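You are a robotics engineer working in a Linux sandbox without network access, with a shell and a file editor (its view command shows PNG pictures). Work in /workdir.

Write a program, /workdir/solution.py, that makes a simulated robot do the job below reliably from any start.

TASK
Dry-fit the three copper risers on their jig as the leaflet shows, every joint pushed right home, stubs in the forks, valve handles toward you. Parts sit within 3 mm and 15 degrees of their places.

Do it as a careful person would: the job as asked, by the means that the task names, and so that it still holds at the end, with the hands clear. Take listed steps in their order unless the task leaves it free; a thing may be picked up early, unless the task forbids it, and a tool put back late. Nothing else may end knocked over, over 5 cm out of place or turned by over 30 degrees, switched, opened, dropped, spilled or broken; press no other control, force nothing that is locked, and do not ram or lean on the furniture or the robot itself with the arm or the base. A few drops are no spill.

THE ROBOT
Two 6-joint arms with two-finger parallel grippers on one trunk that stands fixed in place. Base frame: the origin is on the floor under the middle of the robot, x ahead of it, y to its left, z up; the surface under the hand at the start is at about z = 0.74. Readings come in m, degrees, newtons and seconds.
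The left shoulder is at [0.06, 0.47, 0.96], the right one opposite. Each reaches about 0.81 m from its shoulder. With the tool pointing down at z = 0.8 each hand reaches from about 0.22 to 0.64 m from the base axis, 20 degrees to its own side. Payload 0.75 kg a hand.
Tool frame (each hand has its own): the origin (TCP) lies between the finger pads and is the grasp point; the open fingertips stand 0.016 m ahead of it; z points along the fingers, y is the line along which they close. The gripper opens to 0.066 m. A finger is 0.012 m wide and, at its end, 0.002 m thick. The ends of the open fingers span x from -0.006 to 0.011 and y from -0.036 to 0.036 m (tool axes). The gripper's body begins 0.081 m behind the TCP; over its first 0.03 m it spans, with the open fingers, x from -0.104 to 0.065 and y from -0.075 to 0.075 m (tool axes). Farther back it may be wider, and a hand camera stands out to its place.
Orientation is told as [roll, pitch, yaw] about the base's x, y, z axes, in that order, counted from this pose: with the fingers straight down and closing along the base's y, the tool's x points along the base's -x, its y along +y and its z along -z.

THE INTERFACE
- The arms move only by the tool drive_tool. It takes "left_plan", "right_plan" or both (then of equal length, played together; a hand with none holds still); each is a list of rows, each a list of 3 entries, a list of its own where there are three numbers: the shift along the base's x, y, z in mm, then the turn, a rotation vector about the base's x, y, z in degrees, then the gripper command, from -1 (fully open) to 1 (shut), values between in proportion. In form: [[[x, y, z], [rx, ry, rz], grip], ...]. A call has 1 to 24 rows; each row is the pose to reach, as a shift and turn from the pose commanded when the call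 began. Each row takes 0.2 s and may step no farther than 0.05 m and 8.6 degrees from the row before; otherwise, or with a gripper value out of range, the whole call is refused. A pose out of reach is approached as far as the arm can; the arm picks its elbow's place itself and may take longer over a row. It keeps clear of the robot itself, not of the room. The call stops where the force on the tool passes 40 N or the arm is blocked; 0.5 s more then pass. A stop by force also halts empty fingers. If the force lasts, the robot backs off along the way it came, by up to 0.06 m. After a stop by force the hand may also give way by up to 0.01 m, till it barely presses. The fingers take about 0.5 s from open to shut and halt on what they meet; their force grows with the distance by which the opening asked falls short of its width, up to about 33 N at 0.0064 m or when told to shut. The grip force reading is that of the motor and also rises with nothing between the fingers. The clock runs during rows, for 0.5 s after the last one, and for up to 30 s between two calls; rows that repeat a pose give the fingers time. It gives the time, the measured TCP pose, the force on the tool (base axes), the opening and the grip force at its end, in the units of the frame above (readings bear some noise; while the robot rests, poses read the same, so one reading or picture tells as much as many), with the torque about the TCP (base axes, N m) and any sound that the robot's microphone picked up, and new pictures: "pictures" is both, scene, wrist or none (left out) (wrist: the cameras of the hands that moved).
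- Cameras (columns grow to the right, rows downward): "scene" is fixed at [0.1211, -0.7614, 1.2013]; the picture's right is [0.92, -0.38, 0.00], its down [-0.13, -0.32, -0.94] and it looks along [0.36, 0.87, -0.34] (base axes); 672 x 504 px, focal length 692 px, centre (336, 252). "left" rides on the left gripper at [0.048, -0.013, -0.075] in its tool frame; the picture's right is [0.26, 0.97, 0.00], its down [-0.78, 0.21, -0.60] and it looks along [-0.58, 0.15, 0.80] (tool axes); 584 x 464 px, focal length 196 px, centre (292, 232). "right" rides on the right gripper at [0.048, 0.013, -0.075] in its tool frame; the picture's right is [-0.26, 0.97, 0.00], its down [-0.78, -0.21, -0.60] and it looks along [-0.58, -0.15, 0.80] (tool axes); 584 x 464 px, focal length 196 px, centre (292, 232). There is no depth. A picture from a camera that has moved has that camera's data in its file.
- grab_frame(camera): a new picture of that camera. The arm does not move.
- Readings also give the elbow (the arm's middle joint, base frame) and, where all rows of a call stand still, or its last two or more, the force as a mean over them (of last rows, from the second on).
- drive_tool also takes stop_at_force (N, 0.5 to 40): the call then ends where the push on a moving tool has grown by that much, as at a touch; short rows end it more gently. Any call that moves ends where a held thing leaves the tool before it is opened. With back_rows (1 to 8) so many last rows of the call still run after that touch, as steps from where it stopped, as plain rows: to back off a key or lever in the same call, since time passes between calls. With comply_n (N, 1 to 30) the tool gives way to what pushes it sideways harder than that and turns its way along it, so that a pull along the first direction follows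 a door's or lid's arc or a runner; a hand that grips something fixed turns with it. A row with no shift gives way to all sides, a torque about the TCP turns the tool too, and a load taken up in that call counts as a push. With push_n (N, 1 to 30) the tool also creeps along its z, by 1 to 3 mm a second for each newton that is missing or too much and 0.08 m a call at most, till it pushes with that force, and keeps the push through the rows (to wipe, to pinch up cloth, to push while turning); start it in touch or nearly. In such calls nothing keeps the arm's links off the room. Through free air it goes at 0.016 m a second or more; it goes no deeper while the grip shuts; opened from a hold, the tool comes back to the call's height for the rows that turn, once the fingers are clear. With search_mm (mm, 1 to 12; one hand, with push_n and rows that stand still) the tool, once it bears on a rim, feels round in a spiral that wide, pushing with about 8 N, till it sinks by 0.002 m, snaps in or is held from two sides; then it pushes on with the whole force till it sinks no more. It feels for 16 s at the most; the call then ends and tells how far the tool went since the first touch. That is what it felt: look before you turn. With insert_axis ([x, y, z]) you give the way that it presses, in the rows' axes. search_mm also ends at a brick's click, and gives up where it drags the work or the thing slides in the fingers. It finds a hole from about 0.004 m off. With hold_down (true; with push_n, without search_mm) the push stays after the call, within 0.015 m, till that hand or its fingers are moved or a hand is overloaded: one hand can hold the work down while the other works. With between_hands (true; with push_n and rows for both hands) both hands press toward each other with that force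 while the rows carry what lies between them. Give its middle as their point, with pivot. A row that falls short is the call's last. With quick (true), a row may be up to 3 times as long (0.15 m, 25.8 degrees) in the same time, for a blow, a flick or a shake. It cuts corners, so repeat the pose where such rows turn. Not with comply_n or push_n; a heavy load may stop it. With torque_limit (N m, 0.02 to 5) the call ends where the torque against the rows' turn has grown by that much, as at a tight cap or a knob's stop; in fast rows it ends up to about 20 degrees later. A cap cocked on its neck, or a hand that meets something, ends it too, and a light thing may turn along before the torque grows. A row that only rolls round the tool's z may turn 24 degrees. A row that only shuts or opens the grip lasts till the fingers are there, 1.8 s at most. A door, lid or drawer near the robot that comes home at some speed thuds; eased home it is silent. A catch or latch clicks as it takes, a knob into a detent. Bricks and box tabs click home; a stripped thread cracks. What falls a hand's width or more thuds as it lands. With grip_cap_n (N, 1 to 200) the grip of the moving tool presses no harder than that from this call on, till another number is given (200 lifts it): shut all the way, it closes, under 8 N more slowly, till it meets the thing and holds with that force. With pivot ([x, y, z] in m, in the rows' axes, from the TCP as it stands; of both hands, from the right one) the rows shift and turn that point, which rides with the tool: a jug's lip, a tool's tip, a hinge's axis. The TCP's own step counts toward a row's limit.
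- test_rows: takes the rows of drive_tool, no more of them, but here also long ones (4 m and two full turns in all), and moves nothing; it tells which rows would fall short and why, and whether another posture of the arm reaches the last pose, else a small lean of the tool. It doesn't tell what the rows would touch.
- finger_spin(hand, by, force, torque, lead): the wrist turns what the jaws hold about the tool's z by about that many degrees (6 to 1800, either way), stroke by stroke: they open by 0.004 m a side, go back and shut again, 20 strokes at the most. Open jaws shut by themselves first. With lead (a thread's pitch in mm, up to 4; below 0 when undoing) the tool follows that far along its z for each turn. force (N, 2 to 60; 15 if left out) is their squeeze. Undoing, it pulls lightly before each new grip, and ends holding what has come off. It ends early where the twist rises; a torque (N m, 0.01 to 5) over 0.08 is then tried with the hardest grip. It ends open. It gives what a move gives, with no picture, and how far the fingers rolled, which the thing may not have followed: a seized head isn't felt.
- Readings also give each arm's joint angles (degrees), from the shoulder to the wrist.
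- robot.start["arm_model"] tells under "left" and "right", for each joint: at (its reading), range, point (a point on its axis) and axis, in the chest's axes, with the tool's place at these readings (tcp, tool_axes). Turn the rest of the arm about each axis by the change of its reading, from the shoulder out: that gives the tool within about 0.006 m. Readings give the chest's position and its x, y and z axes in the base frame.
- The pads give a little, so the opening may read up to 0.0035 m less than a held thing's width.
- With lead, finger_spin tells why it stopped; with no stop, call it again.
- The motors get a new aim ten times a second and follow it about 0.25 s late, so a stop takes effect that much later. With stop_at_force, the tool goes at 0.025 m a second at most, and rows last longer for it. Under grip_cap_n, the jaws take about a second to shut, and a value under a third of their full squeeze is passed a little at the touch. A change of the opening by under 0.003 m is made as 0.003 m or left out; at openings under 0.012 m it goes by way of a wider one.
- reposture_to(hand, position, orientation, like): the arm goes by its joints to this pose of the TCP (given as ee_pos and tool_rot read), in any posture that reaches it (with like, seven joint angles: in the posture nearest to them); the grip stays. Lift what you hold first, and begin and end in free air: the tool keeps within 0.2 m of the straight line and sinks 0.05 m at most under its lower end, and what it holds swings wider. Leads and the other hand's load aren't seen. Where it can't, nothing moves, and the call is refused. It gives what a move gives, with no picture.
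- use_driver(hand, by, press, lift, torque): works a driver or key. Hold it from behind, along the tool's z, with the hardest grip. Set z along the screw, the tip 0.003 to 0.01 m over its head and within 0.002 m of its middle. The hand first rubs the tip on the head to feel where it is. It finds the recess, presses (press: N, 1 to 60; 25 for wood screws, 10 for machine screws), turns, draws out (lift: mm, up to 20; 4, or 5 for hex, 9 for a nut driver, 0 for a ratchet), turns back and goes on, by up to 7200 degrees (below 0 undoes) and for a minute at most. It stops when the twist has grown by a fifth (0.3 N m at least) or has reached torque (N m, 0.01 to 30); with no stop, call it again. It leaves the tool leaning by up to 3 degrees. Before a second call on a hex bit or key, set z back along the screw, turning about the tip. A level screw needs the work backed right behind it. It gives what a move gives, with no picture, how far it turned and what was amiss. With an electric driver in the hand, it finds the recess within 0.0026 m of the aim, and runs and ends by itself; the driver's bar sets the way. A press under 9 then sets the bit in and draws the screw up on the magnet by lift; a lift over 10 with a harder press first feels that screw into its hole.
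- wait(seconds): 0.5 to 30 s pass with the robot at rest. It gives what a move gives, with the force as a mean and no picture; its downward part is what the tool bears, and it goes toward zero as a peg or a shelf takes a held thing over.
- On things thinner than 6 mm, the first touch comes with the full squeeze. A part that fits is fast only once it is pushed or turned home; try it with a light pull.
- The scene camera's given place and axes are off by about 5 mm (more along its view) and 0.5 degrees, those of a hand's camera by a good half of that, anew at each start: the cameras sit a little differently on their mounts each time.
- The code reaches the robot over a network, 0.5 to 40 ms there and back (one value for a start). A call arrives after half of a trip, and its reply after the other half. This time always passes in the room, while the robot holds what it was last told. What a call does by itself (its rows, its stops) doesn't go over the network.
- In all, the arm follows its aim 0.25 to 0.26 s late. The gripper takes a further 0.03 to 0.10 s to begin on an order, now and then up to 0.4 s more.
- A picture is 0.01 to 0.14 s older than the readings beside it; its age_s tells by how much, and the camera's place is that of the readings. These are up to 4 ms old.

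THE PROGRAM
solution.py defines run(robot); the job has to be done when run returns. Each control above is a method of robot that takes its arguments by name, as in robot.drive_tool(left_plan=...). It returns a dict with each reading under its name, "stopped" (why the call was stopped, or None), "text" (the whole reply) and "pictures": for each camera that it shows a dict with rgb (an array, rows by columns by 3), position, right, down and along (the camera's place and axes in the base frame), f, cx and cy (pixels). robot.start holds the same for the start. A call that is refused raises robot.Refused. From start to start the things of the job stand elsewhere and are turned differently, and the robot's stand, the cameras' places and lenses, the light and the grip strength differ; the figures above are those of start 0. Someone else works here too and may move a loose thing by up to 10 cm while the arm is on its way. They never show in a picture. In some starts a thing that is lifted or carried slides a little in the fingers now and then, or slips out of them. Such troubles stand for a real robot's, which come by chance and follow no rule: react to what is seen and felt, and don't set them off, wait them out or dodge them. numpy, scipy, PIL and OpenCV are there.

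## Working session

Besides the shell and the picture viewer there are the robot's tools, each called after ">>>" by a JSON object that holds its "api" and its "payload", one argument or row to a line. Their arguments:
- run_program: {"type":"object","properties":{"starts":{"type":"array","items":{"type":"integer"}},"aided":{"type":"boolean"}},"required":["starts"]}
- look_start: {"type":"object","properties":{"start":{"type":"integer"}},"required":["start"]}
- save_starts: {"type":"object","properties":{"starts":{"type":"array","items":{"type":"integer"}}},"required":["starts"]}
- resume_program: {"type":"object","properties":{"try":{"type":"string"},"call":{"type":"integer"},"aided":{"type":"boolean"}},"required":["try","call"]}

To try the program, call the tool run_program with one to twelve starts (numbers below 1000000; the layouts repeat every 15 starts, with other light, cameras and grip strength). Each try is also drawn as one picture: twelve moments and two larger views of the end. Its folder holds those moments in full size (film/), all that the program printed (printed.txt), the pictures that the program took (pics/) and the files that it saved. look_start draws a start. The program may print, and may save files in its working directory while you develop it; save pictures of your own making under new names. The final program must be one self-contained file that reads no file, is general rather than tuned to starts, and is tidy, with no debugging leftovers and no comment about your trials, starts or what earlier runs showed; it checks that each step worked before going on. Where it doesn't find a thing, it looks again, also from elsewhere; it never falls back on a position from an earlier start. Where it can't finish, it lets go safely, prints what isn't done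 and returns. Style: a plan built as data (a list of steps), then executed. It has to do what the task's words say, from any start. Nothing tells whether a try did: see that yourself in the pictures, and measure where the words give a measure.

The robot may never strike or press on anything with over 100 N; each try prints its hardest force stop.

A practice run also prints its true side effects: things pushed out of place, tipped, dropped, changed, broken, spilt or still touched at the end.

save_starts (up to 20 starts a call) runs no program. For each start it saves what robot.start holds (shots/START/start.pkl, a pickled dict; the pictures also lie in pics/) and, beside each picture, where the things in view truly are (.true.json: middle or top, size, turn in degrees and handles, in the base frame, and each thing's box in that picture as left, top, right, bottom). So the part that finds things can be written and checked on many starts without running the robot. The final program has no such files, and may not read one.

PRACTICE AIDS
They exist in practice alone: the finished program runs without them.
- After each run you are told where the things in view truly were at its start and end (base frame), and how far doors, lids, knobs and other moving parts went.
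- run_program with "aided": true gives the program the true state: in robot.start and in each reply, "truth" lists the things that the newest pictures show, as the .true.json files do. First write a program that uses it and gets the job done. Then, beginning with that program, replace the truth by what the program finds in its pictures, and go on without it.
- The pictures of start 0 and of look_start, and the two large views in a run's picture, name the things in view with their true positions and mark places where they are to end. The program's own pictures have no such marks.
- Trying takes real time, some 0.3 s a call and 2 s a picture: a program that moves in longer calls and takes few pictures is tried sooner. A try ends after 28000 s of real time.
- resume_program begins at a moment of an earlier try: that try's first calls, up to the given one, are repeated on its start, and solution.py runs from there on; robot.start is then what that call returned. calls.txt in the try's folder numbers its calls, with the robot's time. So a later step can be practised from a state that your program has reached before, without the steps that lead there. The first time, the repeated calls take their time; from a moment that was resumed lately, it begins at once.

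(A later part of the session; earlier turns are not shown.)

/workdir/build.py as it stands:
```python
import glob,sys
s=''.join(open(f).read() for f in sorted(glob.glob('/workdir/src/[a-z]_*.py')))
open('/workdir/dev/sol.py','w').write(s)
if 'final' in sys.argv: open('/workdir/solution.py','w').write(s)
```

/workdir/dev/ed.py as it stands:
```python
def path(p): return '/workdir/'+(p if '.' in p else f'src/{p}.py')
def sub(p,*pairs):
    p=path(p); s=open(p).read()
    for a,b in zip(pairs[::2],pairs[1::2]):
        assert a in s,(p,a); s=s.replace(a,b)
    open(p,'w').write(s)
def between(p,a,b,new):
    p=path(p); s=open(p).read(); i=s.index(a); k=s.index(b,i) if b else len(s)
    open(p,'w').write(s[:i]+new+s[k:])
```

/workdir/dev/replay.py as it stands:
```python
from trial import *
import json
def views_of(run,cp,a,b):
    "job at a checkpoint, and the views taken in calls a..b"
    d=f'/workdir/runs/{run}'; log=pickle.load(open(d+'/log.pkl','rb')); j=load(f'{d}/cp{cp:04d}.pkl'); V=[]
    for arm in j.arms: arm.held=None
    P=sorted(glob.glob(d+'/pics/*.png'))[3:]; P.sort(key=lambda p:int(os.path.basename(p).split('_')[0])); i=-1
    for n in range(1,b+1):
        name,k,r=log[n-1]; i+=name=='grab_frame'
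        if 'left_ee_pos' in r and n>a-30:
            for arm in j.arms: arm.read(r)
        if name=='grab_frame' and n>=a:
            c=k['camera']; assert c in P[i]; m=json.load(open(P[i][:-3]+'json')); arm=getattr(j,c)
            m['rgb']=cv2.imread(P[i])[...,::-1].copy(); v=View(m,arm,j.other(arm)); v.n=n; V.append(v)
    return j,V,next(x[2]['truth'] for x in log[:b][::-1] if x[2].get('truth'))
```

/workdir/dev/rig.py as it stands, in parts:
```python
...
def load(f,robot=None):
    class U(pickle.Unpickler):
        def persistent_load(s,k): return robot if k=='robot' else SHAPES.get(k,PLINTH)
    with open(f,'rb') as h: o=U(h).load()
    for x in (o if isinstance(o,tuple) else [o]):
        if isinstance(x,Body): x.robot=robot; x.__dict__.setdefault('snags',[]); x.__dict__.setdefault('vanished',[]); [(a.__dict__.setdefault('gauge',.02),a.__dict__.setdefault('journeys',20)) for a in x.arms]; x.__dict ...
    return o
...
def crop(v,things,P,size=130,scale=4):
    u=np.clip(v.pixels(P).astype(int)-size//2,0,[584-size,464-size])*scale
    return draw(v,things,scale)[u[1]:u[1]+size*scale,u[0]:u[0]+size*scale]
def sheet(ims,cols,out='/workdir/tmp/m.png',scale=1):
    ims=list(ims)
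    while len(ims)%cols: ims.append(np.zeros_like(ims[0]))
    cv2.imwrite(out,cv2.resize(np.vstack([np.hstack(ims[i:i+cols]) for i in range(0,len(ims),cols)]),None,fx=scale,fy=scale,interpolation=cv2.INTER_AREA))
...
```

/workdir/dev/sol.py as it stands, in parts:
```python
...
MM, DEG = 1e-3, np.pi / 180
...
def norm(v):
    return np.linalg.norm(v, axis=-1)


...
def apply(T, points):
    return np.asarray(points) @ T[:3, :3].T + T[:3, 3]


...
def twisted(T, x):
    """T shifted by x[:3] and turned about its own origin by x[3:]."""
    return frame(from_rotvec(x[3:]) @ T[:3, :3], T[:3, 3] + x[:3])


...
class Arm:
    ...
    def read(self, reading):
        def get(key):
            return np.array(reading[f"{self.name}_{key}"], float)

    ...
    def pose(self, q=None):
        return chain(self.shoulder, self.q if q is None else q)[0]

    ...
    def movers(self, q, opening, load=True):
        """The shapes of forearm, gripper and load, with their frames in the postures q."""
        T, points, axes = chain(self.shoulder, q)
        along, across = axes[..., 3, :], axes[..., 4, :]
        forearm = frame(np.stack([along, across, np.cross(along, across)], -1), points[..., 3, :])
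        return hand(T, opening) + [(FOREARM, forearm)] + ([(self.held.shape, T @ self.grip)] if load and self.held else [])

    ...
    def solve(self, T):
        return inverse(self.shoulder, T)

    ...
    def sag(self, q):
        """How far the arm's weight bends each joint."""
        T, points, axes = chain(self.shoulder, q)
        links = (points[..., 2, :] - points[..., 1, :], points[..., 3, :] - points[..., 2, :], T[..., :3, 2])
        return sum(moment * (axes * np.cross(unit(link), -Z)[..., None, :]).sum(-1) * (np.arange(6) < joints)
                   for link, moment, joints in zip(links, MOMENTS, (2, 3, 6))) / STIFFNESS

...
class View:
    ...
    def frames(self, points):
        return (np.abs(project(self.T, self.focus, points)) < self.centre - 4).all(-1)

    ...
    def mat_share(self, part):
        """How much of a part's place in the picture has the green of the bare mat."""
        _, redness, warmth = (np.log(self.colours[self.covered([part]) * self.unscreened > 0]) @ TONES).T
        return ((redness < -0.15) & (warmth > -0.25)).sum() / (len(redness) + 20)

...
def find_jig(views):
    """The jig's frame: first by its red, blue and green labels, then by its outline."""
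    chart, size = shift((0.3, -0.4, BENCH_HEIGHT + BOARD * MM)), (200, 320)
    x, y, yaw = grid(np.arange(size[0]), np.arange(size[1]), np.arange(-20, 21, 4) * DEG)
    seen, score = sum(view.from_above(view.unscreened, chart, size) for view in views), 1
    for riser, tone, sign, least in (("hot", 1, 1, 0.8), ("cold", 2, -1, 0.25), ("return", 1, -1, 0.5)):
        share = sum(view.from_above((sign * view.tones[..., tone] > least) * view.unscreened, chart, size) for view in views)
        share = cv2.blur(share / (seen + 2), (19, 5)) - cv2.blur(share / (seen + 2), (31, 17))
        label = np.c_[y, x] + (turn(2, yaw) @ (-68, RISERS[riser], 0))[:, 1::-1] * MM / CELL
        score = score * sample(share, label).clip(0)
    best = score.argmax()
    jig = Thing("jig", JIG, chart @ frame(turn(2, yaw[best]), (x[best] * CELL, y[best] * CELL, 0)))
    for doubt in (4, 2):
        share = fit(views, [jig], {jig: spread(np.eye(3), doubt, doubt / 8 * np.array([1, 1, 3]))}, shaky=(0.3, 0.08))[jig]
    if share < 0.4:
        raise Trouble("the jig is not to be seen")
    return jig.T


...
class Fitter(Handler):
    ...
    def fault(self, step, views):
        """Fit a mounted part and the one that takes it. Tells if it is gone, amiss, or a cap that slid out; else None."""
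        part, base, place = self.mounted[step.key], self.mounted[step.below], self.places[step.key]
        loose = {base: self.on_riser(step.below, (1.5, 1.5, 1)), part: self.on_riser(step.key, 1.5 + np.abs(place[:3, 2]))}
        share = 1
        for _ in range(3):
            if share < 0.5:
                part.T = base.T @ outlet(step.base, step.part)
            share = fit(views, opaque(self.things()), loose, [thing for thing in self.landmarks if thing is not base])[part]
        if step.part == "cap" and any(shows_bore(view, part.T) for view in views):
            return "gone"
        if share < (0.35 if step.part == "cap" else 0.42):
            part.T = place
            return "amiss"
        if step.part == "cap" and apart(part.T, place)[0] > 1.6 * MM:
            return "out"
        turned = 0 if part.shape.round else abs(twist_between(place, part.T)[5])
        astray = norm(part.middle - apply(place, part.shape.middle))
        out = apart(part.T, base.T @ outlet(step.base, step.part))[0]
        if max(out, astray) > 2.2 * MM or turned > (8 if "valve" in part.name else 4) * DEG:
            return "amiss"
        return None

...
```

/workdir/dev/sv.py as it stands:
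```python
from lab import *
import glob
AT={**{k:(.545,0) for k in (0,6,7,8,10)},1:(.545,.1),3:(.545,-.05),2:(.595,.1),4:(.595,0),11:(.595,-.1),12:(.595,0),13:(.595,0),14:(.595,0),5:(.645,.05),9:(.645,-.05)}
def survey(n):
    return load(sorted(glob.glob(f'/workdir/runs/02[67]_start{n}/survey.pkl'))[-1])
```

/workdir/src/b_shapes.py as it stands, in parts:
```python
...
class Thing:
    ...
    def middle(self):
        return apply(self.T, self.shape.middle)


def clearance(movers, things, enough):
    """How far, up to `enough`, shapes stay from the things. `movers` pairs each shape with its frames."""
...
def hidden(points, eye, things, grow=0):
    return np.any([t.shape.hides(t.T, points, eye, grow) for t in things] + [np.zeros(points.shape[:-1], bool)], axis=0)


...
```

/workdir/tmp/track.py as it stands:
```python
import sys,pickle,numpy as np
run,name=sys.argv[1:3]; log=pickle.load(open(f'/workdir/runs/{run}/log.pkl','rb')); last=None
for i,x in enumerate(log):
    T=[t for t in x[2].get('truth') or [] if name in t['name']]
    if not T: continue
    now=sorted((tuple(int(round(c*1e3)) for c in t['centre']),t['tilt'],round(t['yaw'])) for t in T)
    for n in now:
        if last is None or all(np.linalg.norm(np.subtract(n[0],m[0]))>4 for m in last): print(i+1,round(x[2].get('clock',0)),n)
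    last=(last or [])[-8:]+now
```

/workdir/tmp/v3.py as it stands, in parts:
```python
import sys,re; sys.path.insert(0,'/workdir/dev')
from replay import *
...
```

```bash
cd /workdir && python3 - <<'EOF'
import sys; sys.path.insert(0,'/workdir/dev')
from ed import *
sub('h_work','if share < (0.35 if step.part == "cap" else 0.42):','if share < 0.4:')
EOF
python3 build.py; cat tmp/t8.py; cat tmp/v3.py; ls tmp/w*.pkl | head -20; ls runs | tail -30 | tr '\n' ' '
```

```text
import sys; sys.path.insert(0,'/workdir/dev')
from sv import *
ALL=['medium tube']*3+['tee']*2+['elbow']+['long tube']*3+['cap']*3+['short tube']*2+['red valve','blue valve']+['arrester']*2
for n in map(int,sys.argv[1:]):
    j,V,P,T=load(f'/workdir/tmp/sv{n}.pkl'); j.mounted={}; j.places={}; j.loose=[]; j.furnish(j.jig.T,P); t=time.time()
    F=find_parts(Chart(V,j.jig.T),ALL,j.fixtures,False); truth=truth_parts(T); out=[]
    for p in truth: p.T=j.D@p.T
    for p in F:
        near=min(truth,key=lambda q:norm((q.middle-p.middle)[:2])); d=norm(near.middle-p.middle)/MM
        if near.name==p.name and d<12:
            truth.remove(near); a=min(norm(to_rotvec((near.T@L)[:3,:3]@p.T[:3,:3].T)) for L in p.shape.likenesses)/DEG
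            if d>2.5 or (not p.shape.round and a>5): out.append(f'{p.name} off {d:.1f} {a:.0f}')
        else: out.append(f'+{p.name}{(apply(inv(j.jig.T),p.middle)/MM).round().astype(int).tolist()}')
        if not truth: truth=[Thing('',JIG,np.eye(4))]
    print(n,len(F),f'{time.time()-t:.0f}s',out,'missed',[p.name for p in truth if p.name],__import__('resource').getrusage(0).ru_maxrss//1000,flush=True)
    j.parts=F; dump(j,f'/workdir/tmp/w{n}.pkl')
import sys,re; sys.path.insert(0,'/workdir/dev')
from replay import *
O=Chart.outlined
def outlined(c,part,things):
    s=O(c,part,things); C.append((s,copy.copy(part))); return s
Chart.outlined=outlined
G=Chart.guesses

for run in sys.argv[1:]:
    L=open(f'/workdir/runs/{run}/exp.txt').read().split('\n'); a=None
    for l in L:
        if 'RECOVER' in l: a=int(l[1:].split()[0])
        if 'search done' in l and a:
            b=int(l[1:].split()[0]); cps=sorted(int(f[-8:-4]) for f in glob.glob(f'/workdir/runs/{run}/cp*.pkl'))
            j,V,T=views_of(run,b,a+1,b); j0=load(f'/workdir/runs/{run}/cp{max(c for c in cps if c<=a):04d}.pkl')
            new=[p for p in j.loose if all(norm(p.middle-o.middle)>1e-4 for o in j0.loose)]
            j.loose=[p for p in j.loose if p not in new]; C=[]; t=time.process_time()
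            if not j.missing(): continue
            F=find_parts(Chart(V,j.jig.T),j.missing(),j.things(),True)
            def err(p): return min([norm(np.array(t['centre'])-p.middle)/MM for t in T if kind_of(t)==p.name]+[999])
            print(run,a,b,len(V),'views',j.missing(),f'{time.process_time()-t:.0f}s FOUND',[(rel(j,p.middle),round(err(p))) for p in F])
            print('    ',' '.join(f"{s:.2f}{rel(j,p.middle)}{'*' if err(p)<12 else ''}".replace(' ','') for s,p in sorted(C,key=lambda c:-c[0])[:6]),flush=True)
tmp/w0.pkl
tmp/w1.pkl
tmp/w10.pkl
tmp/w11.pkl
tmp/w12.pkl
tmp/w13.pkl
tmp/w14.pkl
tmp/w2.pkl
tmp/w3.pkl
tmp/w4.pkl
tmp/w5.pkl
tmp/w6.pkl
tmp/w7.pkl
tmp/w8.pkl
tmp/w9.pkl
042_start15 042_start16 042_start21 042_start22 042_start24 042_start26 043_start4 044_start27 044_start29 044_start36 044_start37 044_start39 044_start41 045_start45 045_start46 045_start47 045_start50 045_start53 045_start54 046_start19 046_start4 046_start5 046_start9 047_start4 048_start63 048_start64 048_start65 048_start69 048_start70 048_start73 
```

```bash
cd /workdir && (OMP_NUM_THREADS=1 python3 tmp/t8.py 0 1 2 3 4 5 6 7 > tmp/t8a.txt 2>&1 &) ; OMP_NUM_THREADS=1 timeout 560 python3 tmp/t8.py 8 9 10 11 12 13 14 > tmp/t8b.txt 2>&1; sleep 20; cat tmp/t8a.txt tmp/t8b.txt | cut -c1-250
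```

```text
0 18 6s ['tee off 3.0 0', '+arrester[-203, 254, 22]'] missed [] 296
1 18 7s ['+arrester[68, -129, 22]', '+blue valve[-263, 260, 6]'] missed [] 464
2 18 5s ['+blue valve[-253, 79, 6]', '+arrester[73, 77, 22]'] missed [] 464
3 18 5s ['short tube off 2.6 177', '+blue valve[-141, 119, 7]', '+arrester[-186, 324, 22]'] missed [] 464
4 18 6s ['+blue valve[-182, 92, 7]', 'short tube off 2.8 80', 'short tube off 2.7 41', '+arrester[-82, 132, 22]'] missed [] 499
5 18 5s ['cap off 2.8 143', 'short tube off 3.1 16', '+blue valve[-249, -26, 7]', '+arrester[68, 194, 22]'] missed [] 501
6 18 5s ['+arrester[-156, 130, 22]'] missed [] 501
7 18 5s ['+blue valve[-223, 76, 6]', '+arrester[-96, 9, 22]'] missed [] 503
8 18 6s ['+arrester[-204, -74, 22]', '+blue valve[-240, 52, 6]'] missed [] 357
9 18 6s ['+arrester[-177, 229, 24]', '+blue valve[-206, 83, 7]'] missed [] 409
10 18 6s ['+blue valve[-250, 20, 7]', '+arrester[-135, 117, 22]'] missed [] 457
11 18 5s ['+blue valve[-259, 54, 7]', '+arrester[-94, 73, 23]'] missed [] 457
12 18 5s ['+arrester[-285, 117, 22]', '+blue valve[-261, 52, 6]'] missed [] 457
13 18 5s ['+arrester[-182, 154, 23]', '+blue valve[-243, 77, 7]'] missed [] 467
14 18 5s ['+blue valve[-174, 102, 7]', '+arrester[-237, 43, 23]'] missed [] 467
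```

```bash
cd /workdir && (OMP_NUM_THREADS=1 timeout 500 python3 tmp/v3.py 048_start63 048_start64 048_start70 > tmp/v3a.txt 2>&1 &) ; OMP_NUM_THREADS=1 timeout 500 python3 tmp/v3.py 048_start69 048_start73 048_start65 > tmp/v3b.txt 2>&1; sleep 10; cat tmp/v3a.txt tmp/v3b.txt | cut -c1-230
```

```text
048_start63 508 522 4 views ['red valve'] 6s FOUND [([-222, 122, -4], 3)]
     0.52[-222,122,-4]* 0.50[-221,121,-4]* 0.48[-220,123,-5]* 0.46[-220,122,-5]* 0.43[-240,133,-3] 0.43[-240,136,-4]
048_start63 661 716 22 views ['red valve'] 2s FOUND [([-220, 123, -4], 3)]
     0.58[-220,123,-4]* 0.51[-221,122,-5]* 0.49[-221,123,-5]* 0.39[-239,135,-4] 0.34[-214,133,-5] 0.27[-224,117,-5]*
048_start63 739 770 13 views ['red valve', 'arrester'] 3s FOUND [([-149, 89, 23], 245), ([-252, 34, -4], 2)]
     0.69[-149,89,23] 0.58[-252,34,-4]* 0.57[-252,34,-4]* 0.52[-274,34,-4] 0.51[-252,34,-5]* 0.39[-69,-69,39]
048_start63 770 782 4 views ['red valve'] 1s FOUND [([-252, 34, -3], 2)]
     0.59[-252,34,-3]* 0.53[-252,34,-4]* 0.49[-274,33,-3] 0.41[-274,33,-3] 0.34[-251,34,5]* 0.34[-252,44,-4]*
048_start63 782 794 4 views ['red valve'] 1s FOUND [([-252, 34, -3], 2)]
     0.60[-252,34,-3]* 0.52[-252,34,-4]* 0.49[-274,33,-3] 0.36[-254,48,-5] 0.35[-254,47,-5] 0.32[-252,33,5]*
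048_start63 794 808 4 views ['red valve'] 1s FOUND [([-252, 34, -4], 2)]
     0.60[-252,34,-4]* 0.54[-252,33,-4]* 0.46[-274,33,-3] 0.33[-252,27,-4]* 0.33[-254,46,-3] 0.30[-264,32,6]
048_start63 808 823 4 views ['red valve'] 6s FOUND [([-252, 34, -3], 2)]
     0.52[-252,34,-3]* 0.51[-252,34,-4]* 0.48[-274,33,-3] 0.48[-274,33,-3] 0.45[-274,33,-3] 0.43[-274,33,-2]
048_start63 823 883 22 views ['red valve'] 3s FOUND [([-252, 34, -4], 2)]
     0.58[-252,34,-4]* 0.51[-274,33,-3] 0.50[-252,34,-4]* 0.44[-274,34,-4] 0.34[-252,46,-4] 0.32[-251,27,-3]*
048_start63 883 898 4 views ['red valve'] 1s FOUND [([-252, 34, -4], 2)]
     0.60[-252,34,-4]* 0.52[-274,33,-3] 0.49[-252,34,-4]* 0.39[-274,33,-4] 0.31[-252,25,-5]* 0.28[-252,45,-4]
048_start64 115 131 4 views ['long tube', 'red valve'] 2s FOUND [([59, -189, 6], 11)]
     0.75[59,-189,6]* 0.74[58,-189,7]* 0.54[62,-187,7] 0.38[-35,-113,8] 0.32[-44,-113,8] 0.31[56,-195,-4]
048_start64 524 538 4 views ['blue valve'] 1s FOUND [([-206, 79, 6], 999)]
     0.59[-206,79,6] 0.56[-196,71,6] 0.54[-199,92,6] 0.49[-194,71,6] 0.36[-210,87,-4] 0.35[-210,87,-4]
048_start64 558 569 4 views ['tee'] 1s FOUND [([-222, -34, -10], 10)]
     0.79[-222,-34,-10]* 0.32[28,-166,7] 0.27[-226,-28,6] 0.27[-151,-2,6] 0.26[-215,-36,7] 0.20[-218,-28,-10]
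048_start64 1012 1022 4 views ['blue valve', 'arrester'] 6s FOUND [([-133, 136, -5], 166)]
     0.67[-133,136,-5] 0.45[-153,132,-4] 0.43[-121,138,-5] 0.36[-147,144,-4] 0.35[-146,143,-3] 0.32[-143,123,-4]
048_start69 469 479 4 views ['long tube'] 1s FOUND [([-275, 130, -9], 4)]
     0.70[-275,130,-9]* 0.53[-272,145,-10]* 0.48[-277,115,-11] 0.47[-269,161,-11]
048_start69 527 540 4 views ['long tube'] 0s FOUND [([93, -170, -10], 7)]
     0.72[93,-170,-10]* 0.43[109,-165,-10] 0.40[62,-181,-10] 0.38[77,-176,-10]
048_start69 645 669 9 views ['long tube'] 1s FOUND [([-136, -114, -9], 5)]
     0.81[-136,-114,-9]* 0.59[-122,-117,-9] 0.56[-154,-109,-9] 0.45[-106,-122,-9]
048_start69 676 686 4 views ['long tube'] 0s FOUND [([-136, -118, -11], 5)]
     0.73[-136,-118,-11]* 0.53[-121,-121,-11] 0.52[-149,-115,-12] 0.47[-106,-125,-12]
048_start69 860 934 27 views ['cap'] 5s FOUND []
     0.59[-171,-208,-11] 0.48[-58,76,9]* 0.46[-39,6,8] 0.44[-39,5,8] 0.44[-38,4,9] 0.44[-38,81,8]
048_start69 934 1002 27 views ['cap'] 4s FOUND [([-39, -9, 8], 92)]
     0.66[-39,-9,8] 0.45[-39,-8,7] 0.40[-37,-86,8] 0.40[-171,-198,-10] 0.38[-170,-204,-10] 0.38[-37,80,7]
048_start69 1002 1075 27 views ['cap'] 2s FOUND [([-60, 75, 10], 5)]
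     0.58[-60,75,10]* 0.39[-167,-202,-10] 0.38[-167,-205,-10] 0.34[-38,83,7] 0.32[-138,172,11] 0.28[-50,384,-10]
048_start69 1075 1132 22 views ['cap'] 2s FOUND [([-59, 75, 9], 6)]
     0.60[-59,75,9]* 0.42[-171,-209,-8] 0.41[-276,-310,-9] 0.40[-277,-317,-9] 0.38[-38,3,7] 0.36[-172,-204,-11]
048_start69 1132 1191 22 views ['cap'] 5s FOUND []
     0.50[-37,7,8] 0.46[-60,75,9]* 0.45[-177,-205,-10] 0.45[-38,86,8] 0.45[-37,-73,8] 0.45[-176,-207,-9]
048_start69 1191 1259 27 views ['cap'] 2s FOUND [([-59, 75, 9], 6)]
     0.56[-59,75,9]* 0.42[-274,-314,-10] 0.39[-40,-6,6] 0.36[-273,-315,-10] 0.35[-273,-313,-9] 0.33[-167,-201,-11]
048_start69 1259 1308 18 views ['cap'] 4s FOUND [([-59, 75, 9], 5)]
     0.51[-59,75,9]* 0.43[-59,75,8]* 0.43[-66,73,8]* 0.43[-171,-210,-9] 0.41[-172,-201,-10] 0.38[-276,-312,-10]
048_start69 1327 1388 22 views ['short tube', 'red valve'] 12s FOUND [([-270, 127, 3], 6), ([-186, -210, 6], 15)]
     0.70[-176,-206,6]* 0.68[-175,-205,7]* 0.63[-270,127,3]* 0.50[-186,-210,6] 0.50[14,98,8] 0.41[-185,-221,7]
048_start73 193 204 4 views ['tee'] 1s FOUND [([-267, 129, -9], 3)]
     0.57[-267,129,-9]* 0.40[-257,122,-9] 0.30[-260,137,6] 0.29[-259,125,8] 0.27[-269,135,6] 0.22[-272,136,-9]*
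048_start65 374 430 22 views ['long tube', 'cap'] 4s FOUND [([-191, -252, -10], 7), ([-73, 32, 5], 228)]
     0.66[-191,-252,-10]* 0.60[-39,87,8] 0.57[-73,32,5] 0.51[-74,-54,5] 0.43[24,192,-12] 0.43[-190,-251,-10]*
048_start65 448 501 22 views ['long tube', 'long tube'] 4s FOUND [([-156, 19, -10], 6)]
     0.73[-156,19,-10]* 0.53[-158,4,-10]* 0.49[-154,31,-11] 0.44[-161,-12,-11] 0.43[17,-75,8] 0.40[-151,49,-11]
048_start65 628 702 27 views ['long tube'] 4s FOUND [([-75, -58, 8], 94)]
     0.58[-75,-58,8] 0.54[-75,-45,8] 0.49[-38,47,8] 0.47[-39,47,8] 0.45[-73,-86,7] 0.44[-38,33,8]
048_start65 712 772 22 views ['long tube'] 2s FOUND [([-74, -24, 6], 83)]
     0.57[-74,-24,6] 0.49[-74,6,6] 0.47[-73,26,7] 0.44[-73,-9,7] 0.33[16,30,8] 0.33[17,39,8]
048_start65 780 839 22 views ['long tube'] 1s FOUND [([-74, -21, 5], 83)]
     0.57[-74,-21,5] 0.22[-38,18,9] 0.19[17,32,7] 0.13[24,204,-10]
048_start65 839 909 27 views ['long tube'] 4s FOUND [([-72, -22, 6], 82)]
     0.53[-72,-22,6] 0.46[-77,-60,7] 0.41[-38,47,9] 0.40[-38,35,9] 0.38[-76,-73,8] 0.37[26,55,8]
048_start65 918 977 22 views ['long tube'] 4s FOUND []
     0.53[26,176,-10] 0.51[26,163,-10] 0.47[25,168,-10] 0.47[-49,153,-12] 0.46[26,183,-11] 0.45[-71,78,9]
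048_start65 977 1042 27 views ['long tube'] 4s FOUND []
     0.62[30,-68,-10] 0.44[-73,-54,6] 0.43[30,-73,-10] 0.42[-70,-73,6] 0.42[-105,235,-10] 0.40[22,190,-11]
048_start65 1042 1109 27 views ['long tube'] 4s FOUND []
     0.54[-24,156,-10] 0.54[-33,156,-10] 0.46[-13,155,-9] 0.42[-12,156,-9] 0.40[-38,45,7] 0.39[-39,29,7]
048_start65 1109 1179 27 views ['long tube'] 4s FOUND []
     0.42[26,169,-10] 0.42[-76,94,10] 0.36[-39,236,-8] 0.33[26,190,-11] 0.33[-9,-91,9] 0.33[26,191,-12]
```

```bash
cd /workdir && awk -F'[][ ]' '$2>=940 && $2<=1024' runs/048_start64/exp.txt | grep -vE "push to|hover|lay " | cut -c1-200; cat tmp/sweep.py; python3 tmp/track.py 048_start64 arrester | tail -8; sed -n 1,12p runs/048_start64/printed.txt | cut -c1-200
```

```text
[940 2722s]   watch d102 axis62 own91
[942 2724s]   meas [-1.6 -0.5 27.6] tilt 0 0.80 0.85 bias [-0.1 -0.3 -0.2] slip [1.1 0.  0.1] [-0.  1.  0.] tee[0.8 0.2 -0.1|0 0 -0] medi(595,0,801 t0 y30) cap(494,1,844 t91 y-88) tee(588,0,845 t1 y-9
[945 2729s]   meas [ 0.1 -0.2 16.7] tilt 0 0.78 0.88 bias [-0.3 -0.2 -0.2] slip [ 1.2 -0.1 -0.2] [-0.  1. -0.] tee[0.6 0.0 0.1|-0 0 -0] medi(595,0,801 t0 y30) cap(494,1,844 t91 y-88) tee(588,0,845 t1 
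[948 2736s]   meas [0.1 0.3 6.2] tilt 1 0.79 0.84 bias [-0.3 -0.4 -0.2] slip [1.1 0.2 0.1] [-1.  0.  0.] tee[0.4 0.2 -0.1|0 0 -1] medi(595,0,800 t0 y30) cap(494,2,844 t90 y-90) tee(587,0,845 t1 y-90) 
[955 2758s]   meas [-0.1  0.  -0. ] tilt 1 0.76 0.86 bias [-0.2 -0.2 -0.2] slip [ 1.1 -0.  -0. ] [-0.  1. -0.] tee[-0.1 0.2 -0.2|-0 -0 -1] medi(595,0,800 t0 y30) tee(587,0,845 t0 y-92) long(535,1,845 
[960 2765s]   fault None 0.78 0.86 tee[0.2 0.3 0.0|-0 -0 -2] shor[0.2 0.0 0.1|1 -0 0] rel 0.1 medi(595,0,801 t0 y30) tee(587,0,845 t0 y-91) long(535,1,845 t90 y-90) cap(493,2,845 t90 y-90) shor(595,0,
[960 2766s] == mount cold short tube -> [] clock 2034 cpu 175 mem 484
[960 2768s] take short tube@[-162, 351] L c6.5 hold[0, 0, 32] d12 az10/t50/r0 > az-54/t50/r-0
[965 2783s]   sight True 0.87 [ 1.8 -1.4 -0.2] [-0. -0.  0.] [441.7 352.5 758.7] shor(434,350,762 t0 y41)
[969 2790s]   width 0.0146
[973 2805s]   watch d130 axis68 own95
[975 2806s]   meas [-0.2  1.1 28.3] tilt 2 0.74 0.66 bias [-0.4 -0.5 -0.2] slip [ 0.4  0.1 -0.6] [-1.  2.  0.] tee[0.8 0.3 0.2|0 0 1] medi(595,80,801 t1 y10) tee(588,80,845 t179 y90) long(536,80,845 t
[979 2812s]   meas [-1.1  0.4 16.7] tilt 0 0.69 0.72 bias [-0.6 -0.6 -0.2] slip [ 0.8 -0.  -1.1] [-1.  2. -0.] tee[0.8 0.3 0.3|0 0 1] medi(595,80,801 t1 y10) tee(588,80,845 t179 y90) long(536,80,845 t
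[983 2820s]   meas [-0.2  0.2  6.8] tilt 1 0.72 0.76 bias [-0.8 -0.4 -0.1] slip [ 0.8  0.  -1.3] [-1.  1. -0.] tee[0.4 -0.1 -0.0|1 0 -1] medi(595,80,800 t0 y10) tee(587,80,845 t179 y90) long(536,80,84
[990 2840s]   meas [0.1 0.9 0.2] tilt 1 0.70 0.77 bias [-0.4 -0.7 -0.3] slip [ 0.7 -0.1 -1.3] [-1.  2. -1.] tee[0.4 0.3 -0.3|0 -0 -1] medi(595,80,800 t0 y10) tee(587,81,845 t180 y90) long(536,81,845 t
[995 2847s]   fault None 0.69 0.78 tee[0.6 0.1 -0.4|1 1 -1] shor[0.9 -0.2 -0.3|-1 0 -0] rel 0.2 medi(595,80,801 t0 y10) tee(587,80,845 t180 y90) long(536,81,845 t90 y6) shor(595,80,880 t0 y-24)
[995 2847s] == mount hot short tube -> [] clock 2097 cpu 180 mem 484
[995 2847s] take blue valve@[-195, 93] L c5.9 hold[0, 0, 20] d2 az-78/t20/r-178 > az-85/t20/r179 STAGE[-240, 80, 6]
[1001 2859s]   sight True 0.48 [ 0.3  0.4 -0.7] [ 0.  1. -2.] [409.4  95.5 761.1] blue(403,93,765 t0 y175)
[1006 2867s]   width 0.0234
[1012 2877s]   set down
[1012 2877s] RECOVER a arrester is not where it was ['work', 'mount', 'fetch', 'take_stock']
[1022 2904s] search done, missing [] ['arre[415, 292, 778]', 'red [663, -186, 761]', 'blue[364, 82, 762]', 'arre[470, 138, 750]']
[1022 2904s] == recovered, missing [] clock 2164 cpu 186 mem 484
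[1022 2905s] take blue valve@[-240, 80] L c5.8 hold[0, 0, 20] d8 az-115/t50/r-0 > az-15/t50/r-0
"clearance of a logged move to the mapped things: run cp call [side]"
import sys; sys.path.insert(0,'/workdir/dev')
from rig import *
run,cp,call=sys.argv[1],int(sys.argv[2]),int(sys.argv[3]); side=sys.argv[4] if len(sys.argv)>4 else 'left'
j=load(f'/workdir/runs/{run}/cp{cp:04d}.pkl'); log=pickle.load(open(f'/workdir/runs/{run}/log.pkl','rb')); a=getattr(j,side)
for i in range(cp,call):
    n,k,r=log[i]
    if n!='drive_tool': continue
    rows=k.get(side+'_plan')
    if rows:
        A=a.pose(a.aim); Q=a.solve(np.array([twisted(A,np.r_[np.array(x[0])*MM,np.array(x[1])*DEG]) for x in rows])); a.aim=Q[-1]
        if i+1==call:
            for m,q in enumerate(Q):
                q=q+a.sag(q)+a.offset; mv=a.movers(q[None],a.width,False)
                print(m+1,(a.pose(q)[:3,3]/MM).round(),(q/DEG).round(),[(t.name,round(c/MM)) for t in j.things() if (c:=clearance(mv,[t],25*MM)[0])<24*MM])
    a.read(r)
1 5 ((408, 289, 780), 0, -55)
1108 2327 ((408, 290, 823), 0, -55)
1109 2332 ((595, 0, 991), 0, -119)
1113 2340 ((595, 1, 981), 1, -118)
1116 2343 ((595, 1, 973), 2, -118)
1119 2346 ((596, 0, 967), 2, -118)
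Trouble: something is in the way at the joint.
Trouble: a blue valve is not where it was.
Trouble: stopped in row 7 (left hand): the held thing left the tool; the commanded pose is now the measured one.
Trouble: a arrester is not where it was.
undone 0 []
```

```bash
cd /workdir && cat > tmp/sweep2.py <<'EOF'
"min clearance of logged moves to a named loose thing: run cp lastcall name x y"
import sys; sys.path.insert(0,'/workdir/dev')
from rig import *
run,cp,call,name=sys.argv[1],int(sys.argv[2]),int(sys.argv[3]),sys.argv[4]; at=np.array(sys.argv[5:7],float)*MM
j=load(f'/workdir/runs/{run}/cp{cp:04d}.pkl'); log=pickle.load(open(f'/workdir/runs/{run}/log.pkl','rb'))
t=min((p for p in j.loose if name in p.name),key=lambda p:norm(p.middle[:2]-at)); print(t.middle)
for i in range(cp,call):
    n,k,r=log[i]
    if n!='drive_tool': continue
    for a in j.arms:
        rows=k.get(a.name+'_plan')
        if rows:
            A=a.pose(a.aim); Q=a.solve(np.array([twisted(A,np.r_[np.array(x[0])*MM,np.array(x[1])*DEG]) for x in rows])); a.aim=Q[-1]
            q=Q+a.sag(Q)+a.offset; mv=a.movers(q,max(a.width,0),False); c=np.array([clearance([m],[t],40*MM) for m in mv])/MM
            if c.min()<35: w,m=np.unravel_index(c.argmin(),c.shape); print(i+1,a.name,'row',m+1,'of',len(Q),['palm','f','f','fore'][w],round(c.min()),'speed',round(norm(np.diff(a.pose(q)[max(m-1,0):m+1,:3,3],axis=0)).sum()/MM),r['stopped'],[x for x in r if 'heard' in x])
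        a.read(r)
EOF
ls runs/048_start64/cp*.pkl | sed 's/.*cp//;s/.pkl//' | tr '\n' ' '; OMP_NUM_THREADS=1 python3 tmp/sweep2.py 048_start64 538 1012 arrester 520 135 | cut -c1-200; grep -n "thud\|heard" runs/048_start64/exp.txt | cut -c1-160
```

```text
0068 0131 0443 0477 0524 0538 0569 0611 0656 0701 0738 0777 0818 0853 0887 0922 0930 0960 0995 1022 1055 1100 1130 1167 1175 1182 1192 1200 1206 1213 1222 [0.52 0.14 0.78]
540 left row 18 of 22 palm 27 speed 12 None []
542 left row 7 of 12 palm 14 speed 11 None []
543 left row 1 of 2 palm 16 speed 0 None []
544 left row 1 of 11 palm 16 speed 0 None []
640 left row 5 of 9 palm 32 speed 2 None []
644 left row 8 of 10 palm 25 speed 1 None []
647 left row 12 of 13 palm 15 speed 2 None []
648 left row 4 of 7 palm 7 speed 1 None []
649 left row 1 of 7 palm 14 speed 0 None []
652 left row 3 of 3 palm 27 speed 0 None []
653 left row 1 of 2 palm 27 speed 0 None []
654 left row 1 of 11 palm 31 speed 0 None []
765 left row 2 of 14 f 34 speed 4 None []
766 left row 15 of 16 f 33 speed 1 None []
772 left row 5 of 9 f 35 speed 0 None []
822 left row 9 of 20 palm 32 speed 11 None []
876 left row 15 of 17 f 29 speed 1 None []
933 left row 16 of 20 palm 8 speed 12 None []
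935 left row 3 of 11 palm 10 speed 7 None []
936 left row 3 of 5 palm 14 speed 0 None []
937 left row 1 of 2 palm 17 speed 0 None []
938 left row 1 of 11 palm 18 speed 0 None []
939 left row 1 of 23 palm 33 speed 0 None []
1002 left row 9 of 11 palm 32 speed 3 None []
1003 left row 2 of 4 palm 32 speed 0 None []
1004 left row 2 of 4 palm 32 speed 0 None []
1005 left row 1 of 2 palm 33 speed 0 None []
1006 left row 1 of 11 palm 34 speed 0 None []
```

```bash
cd /workdir && cat dev/replay.py | head -40; grep -n "def crop" -A10 dev/rig.py; awk -F'[][ ]' '$2>=930 && $2<=940' runs/048_start64/exp.txt | cut -c1-200
```

```text
from trial import *
import json
def views_of(run,cp,a,b):
    "job at a checkpoint, and the views taken in calls a..b"
    d=f'/workdir/runs/{run}'; log=pickle.load(open(d+'/log.pkl','rb')); j=load(f'{d}/cp{cp:04d}.pkl'); V=[]
    for arm in j.arms: arm.held=None
    P=sorted(glob.glob(d+'/pics/*.png'))[3:]; P.sort(key=lambda p:int(os.path.basename(p).split('_')[0])); i=-1
    for n in range(1,b+1):
        name,k,r=log[n-1]; i+=name=='grab_frame'
        if 'left_ee_pos' in r and n>a-30:
            for arm in j.arms: arm.read(r)
        if name=='grab_frame' and n>=a:
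            c=k['camera']; assert c in P[i]; m=json.load(open(P[i][:-3]+'json')); arm=getattr(j,c)
            m['rgb']=cv2.imread(P[i])[...,::-1].copy(); v=View(m,arm,j.other(arm)); v.n=n; V.append(v)
    return j,V,next(x[2]['truth'] for x in log[:b][::-1] if x[2].get('truth'))
50:def crop(v,things,P,size=130,scale=4):
51-    u=np.clip(v.pixels(P).astype(int)-size//2,0,[584-size,464-size])*scale
52-    return draw(v,things,scale)[u[1]:u[1]+size*scale,u[0]:u[0]+size*scale]
53-def sheet(ims,cols,out='/workdir/tmp/m.png',scale=1):
54-    ims=list(ims)
55-    while len(ims)%cols: ims.append(np.zeros_like(ims[0]))
56-    cv2.imwrite(out,cv2.resize(np.vstack([np.hstack(ims[i:i+cols]) for i in range(0,len(ims),cols)]),None,fx=scale,fy=scale,interpolation=cv2.INTER_AREA))
57-def full(v,things,scale=1.3):
58-    im=cv2.resize(v.rgb[...,::-1],None,fx=scale,fy=scale,interpolation=cv2.INTER_CUBIC)
59-    for t in things:
60-        e=(t.landmark or isinstance(t.shape,Kind)) and v.edges(t,things,1,2.5*MM)
[930 2685s]   fault None 0.68 0.62 long[0.3 0.4 -0.3|-0 -0 -1] cap[1.3 0.6 -0.9|-0 -2 0] rel -1.0 medi(596,-80,797 t2 y76) elbo(587,-80,836 t90 y90) cap(492,-79,844 t91 y-88) long(534,-79,845 t91 y88)
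[930 2685s] == review return cap -> [] clock 1979 cpu 170 mem 484
[930 2688s] take short tube@[-56, 274] L c3.8 hold[0, 0, 32] d8 az50/t50/r0 > az-48/t50/r-0
[934 2699s]   sight True 0.79 [ 0.3  0.8 -0.3] [-0. -0.  0.] [546.7 277.7 758.3] shor(539,273,762 t0 y80)
[938 2708s]   width 0.0146
[940 2722s]   watch d102 axis62 own91
```

```bash
cd /workdir && cat > tmp/when.py <<'EOF'
import sys; sys.path.insert(0,'/workdir/dev')
from replay import *
run,cp,a,b,name=sys.argv[1],*map(int,sys.argv[2:5]),sys.argv[5]; at=np.array(sys.argv[6:8],float)*MM
j,V,T=views_of(run,cp,a,b); t=min((p for p in j.loose if name in p.name),key=lambda p:norm(p.middle[:2]-at)); ims=[]
for v in V:
    if v.frames(t.middle) and apply(inv(v.T),t.middle)[2]>.02 and not hidden(t.middle[None],v.eye,v.screens):
        im=crop(v,[t],t.middle,160,2); cv2.putText(im,f'{v.n} {v.mat_share(t):.2f}',(5,20),0,.7,(255,255,255),2); ims.append(im)
sheet(ims[:24],6)
EOF
OMP_NUM_THREADS=1 python3 tmp/when.py 048_start64 930 920 1002 arrester 520 135
```

```text
(no output)
```

View /workdir/tmp/m.png

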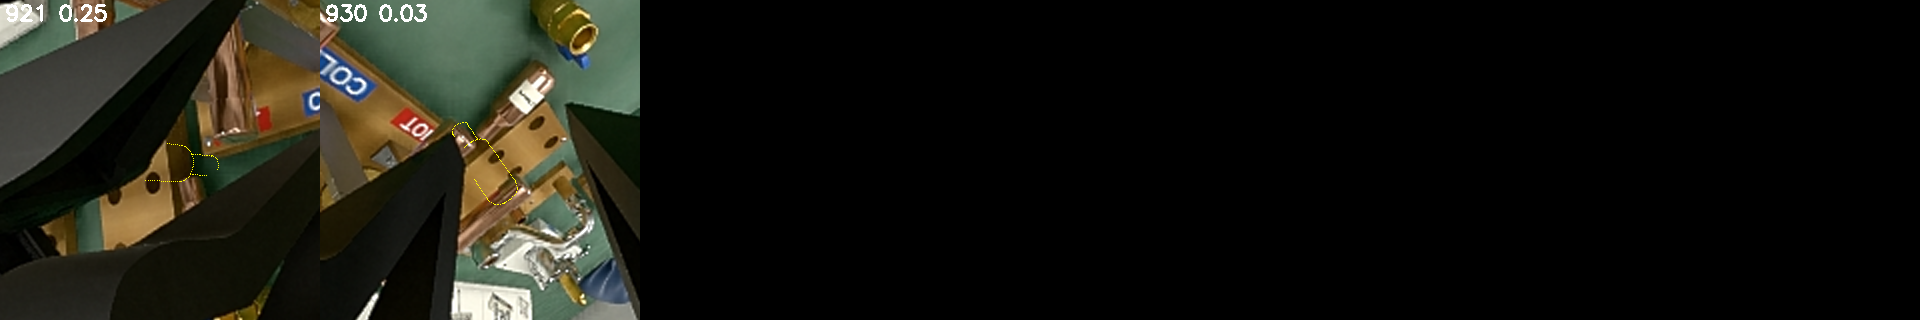

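```bash
cd /workdir && OMP_NUM_THREADS=1 python3 tmp/when.py 048_start64 538 535 830 arrester 520 135; awk -F'[][ ]' '$2>=536 && $2<=660' runs/048_start64/exp.txt | grep -E "take|watch|==" | cut -c1-160
```

```text
[538 1614s] == recovered, missing [] clock 1173 cpu 110 mem 484
[538 1619s] take tee@[-224, 170] L c6.3 hold[0, 0, 44] d12 az112/t30/r-180 > az-90/t60/r-0 STAGE[-250, -70, 7]
[550 1655s] take tee@[-249, -71] L c4.6 hold[0, 0, 44] d2 az-30/t50/r-0 > az-30/t50/r-0
[558 1670s] RECOVER stopped in row 7 (left hand): the held thing left the tool; the commanded pose is now the measured one ['work', 'mount', 'fetch', 'take', 's
[569 1696s] == recovered, missing [] clock 1255 cpu 119 mem 484
[569 1698s] take tee@[-222, -34] L c6.7 hold[0, 0, 6] d12 az-75/t30/r-180 > az50/t60/r0 STAGE[-240, 210, 7]
[582 1725s] take tee@[-240, 211] L c5.2 hold[0, 0, 44] d12 az-70/t50/r-0 > az-30/t50/r-0
[593 1759s]   watch d142 axis69 own85
[611 1793s] == mount cold tee -> [] clock 1337 cpu 126 mem 484
[611 1794s] take tee@[-238, -206] R c5.5 hold[0, 0, 44] d12 az-112/t31/r-180 > az70/t60/r0 STAGE[-260, -20, 7]
[625 1835s] take tee@[-259, -19] L c3.5 hold[0, 0, 44] d2 az-80/t60/r-0 > az-60/t60/r-0
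[637 1869s]   watch d154 axis61 own88
[656 1905s] == mount hot tee -> [] clock 1426 cpu 131 mem 484
[656 1906s] take elbow@[-132, 0] R c10.1 hold[0, 0, 7] d12 az4/t20/r179 > az-40/t20/r179 STAGE[-240, -200, -10]
```

View /workdir/tmp/m.png

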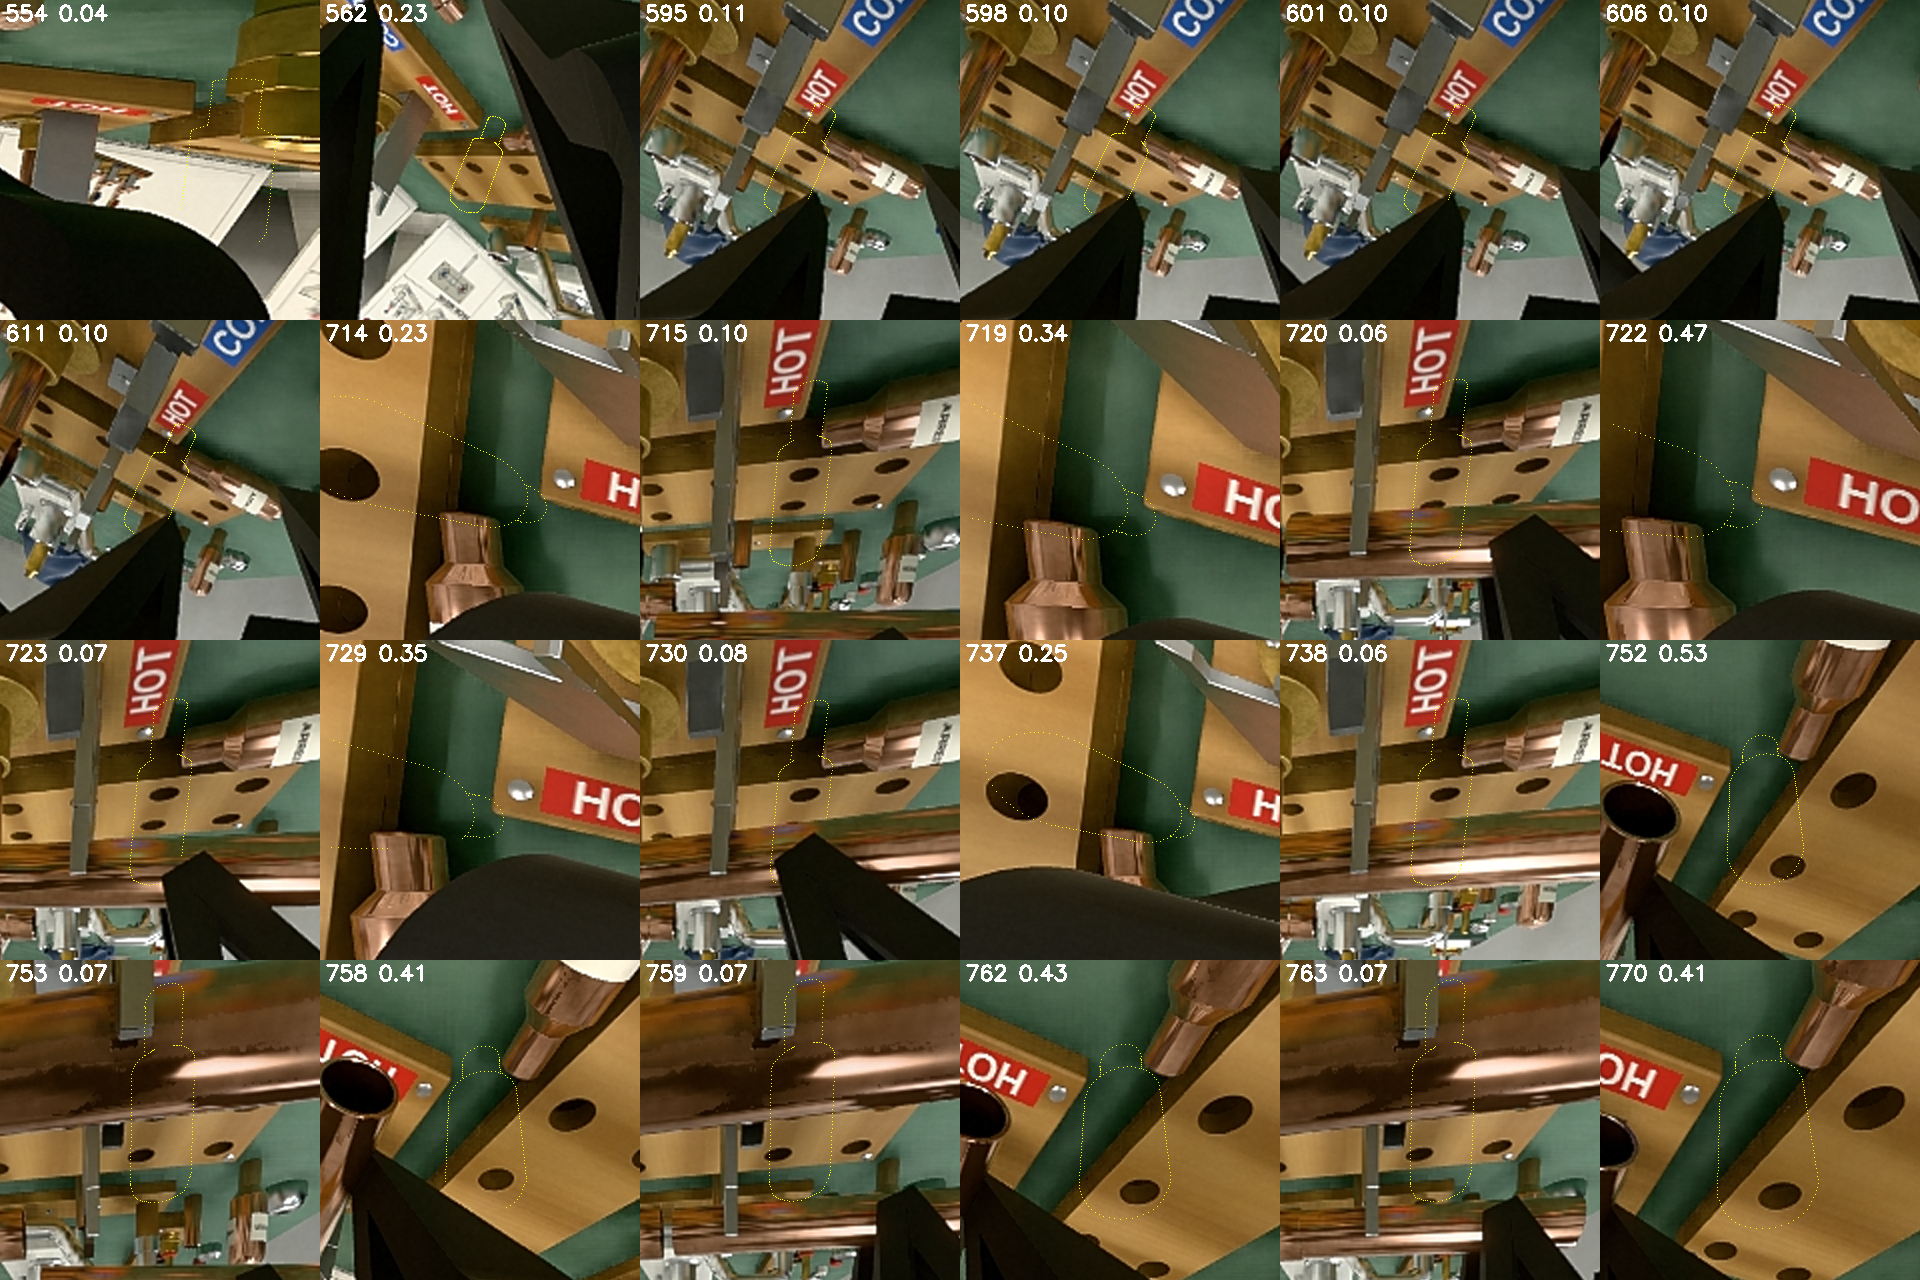

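```bash
cd /workdir && sed -i 's/sheet(ims\[:24\],6)/sheet(ims[-24:],6)/' tmp/when.py && OMP_NUM_THREADS=1 python3 tmp/when.py 048_start64 538 380 545 arrester 520 135; OMP_NUM_THREADS=1 python3 tmp/sweep2.py 048_start64 443 545 arrester 520 135 | cut -c1-200
```

```text
[0.52 0.14 0.78]
446 left row 1 of 2 palm 7 speed 0 None []
447 left row 1 of 24 palm 16 speed 0 None []
460 left row 6 of 10 f 34 speed 2 None []
464 left row 6 of 8 f 30 speed 1 None []
465 left row 15 of 19 f 23 speed 2 None []
468 left row 7 of 11 f 20 speed 2 None []
469 left row 6 of 7 f 14 speed 3 None []
470 left row 1 of 10 f 21 speed 0 None []
473 left row 1 of 3 f 32 speed 0 None []
474 left row 1 of 2 f 32 speed 0 None []
475 left row 1 of 11 f 32 speed 0 None []
483 left row 7 of 11 f 20 speed 4 None []
484 left row 1 of 2 f 23 speed 0 None []
485 left row 1 of 11 f 26 speed 0 None []
540 left row 18 of 22 palm 27 speed 12 None []
542 left row 7 of 12 palm 14 speed 11 None []
543 left row 1 of 2 palm 16 speed 0 None []
544 left row 1 of 11 palm 16 speed 0 None []
```

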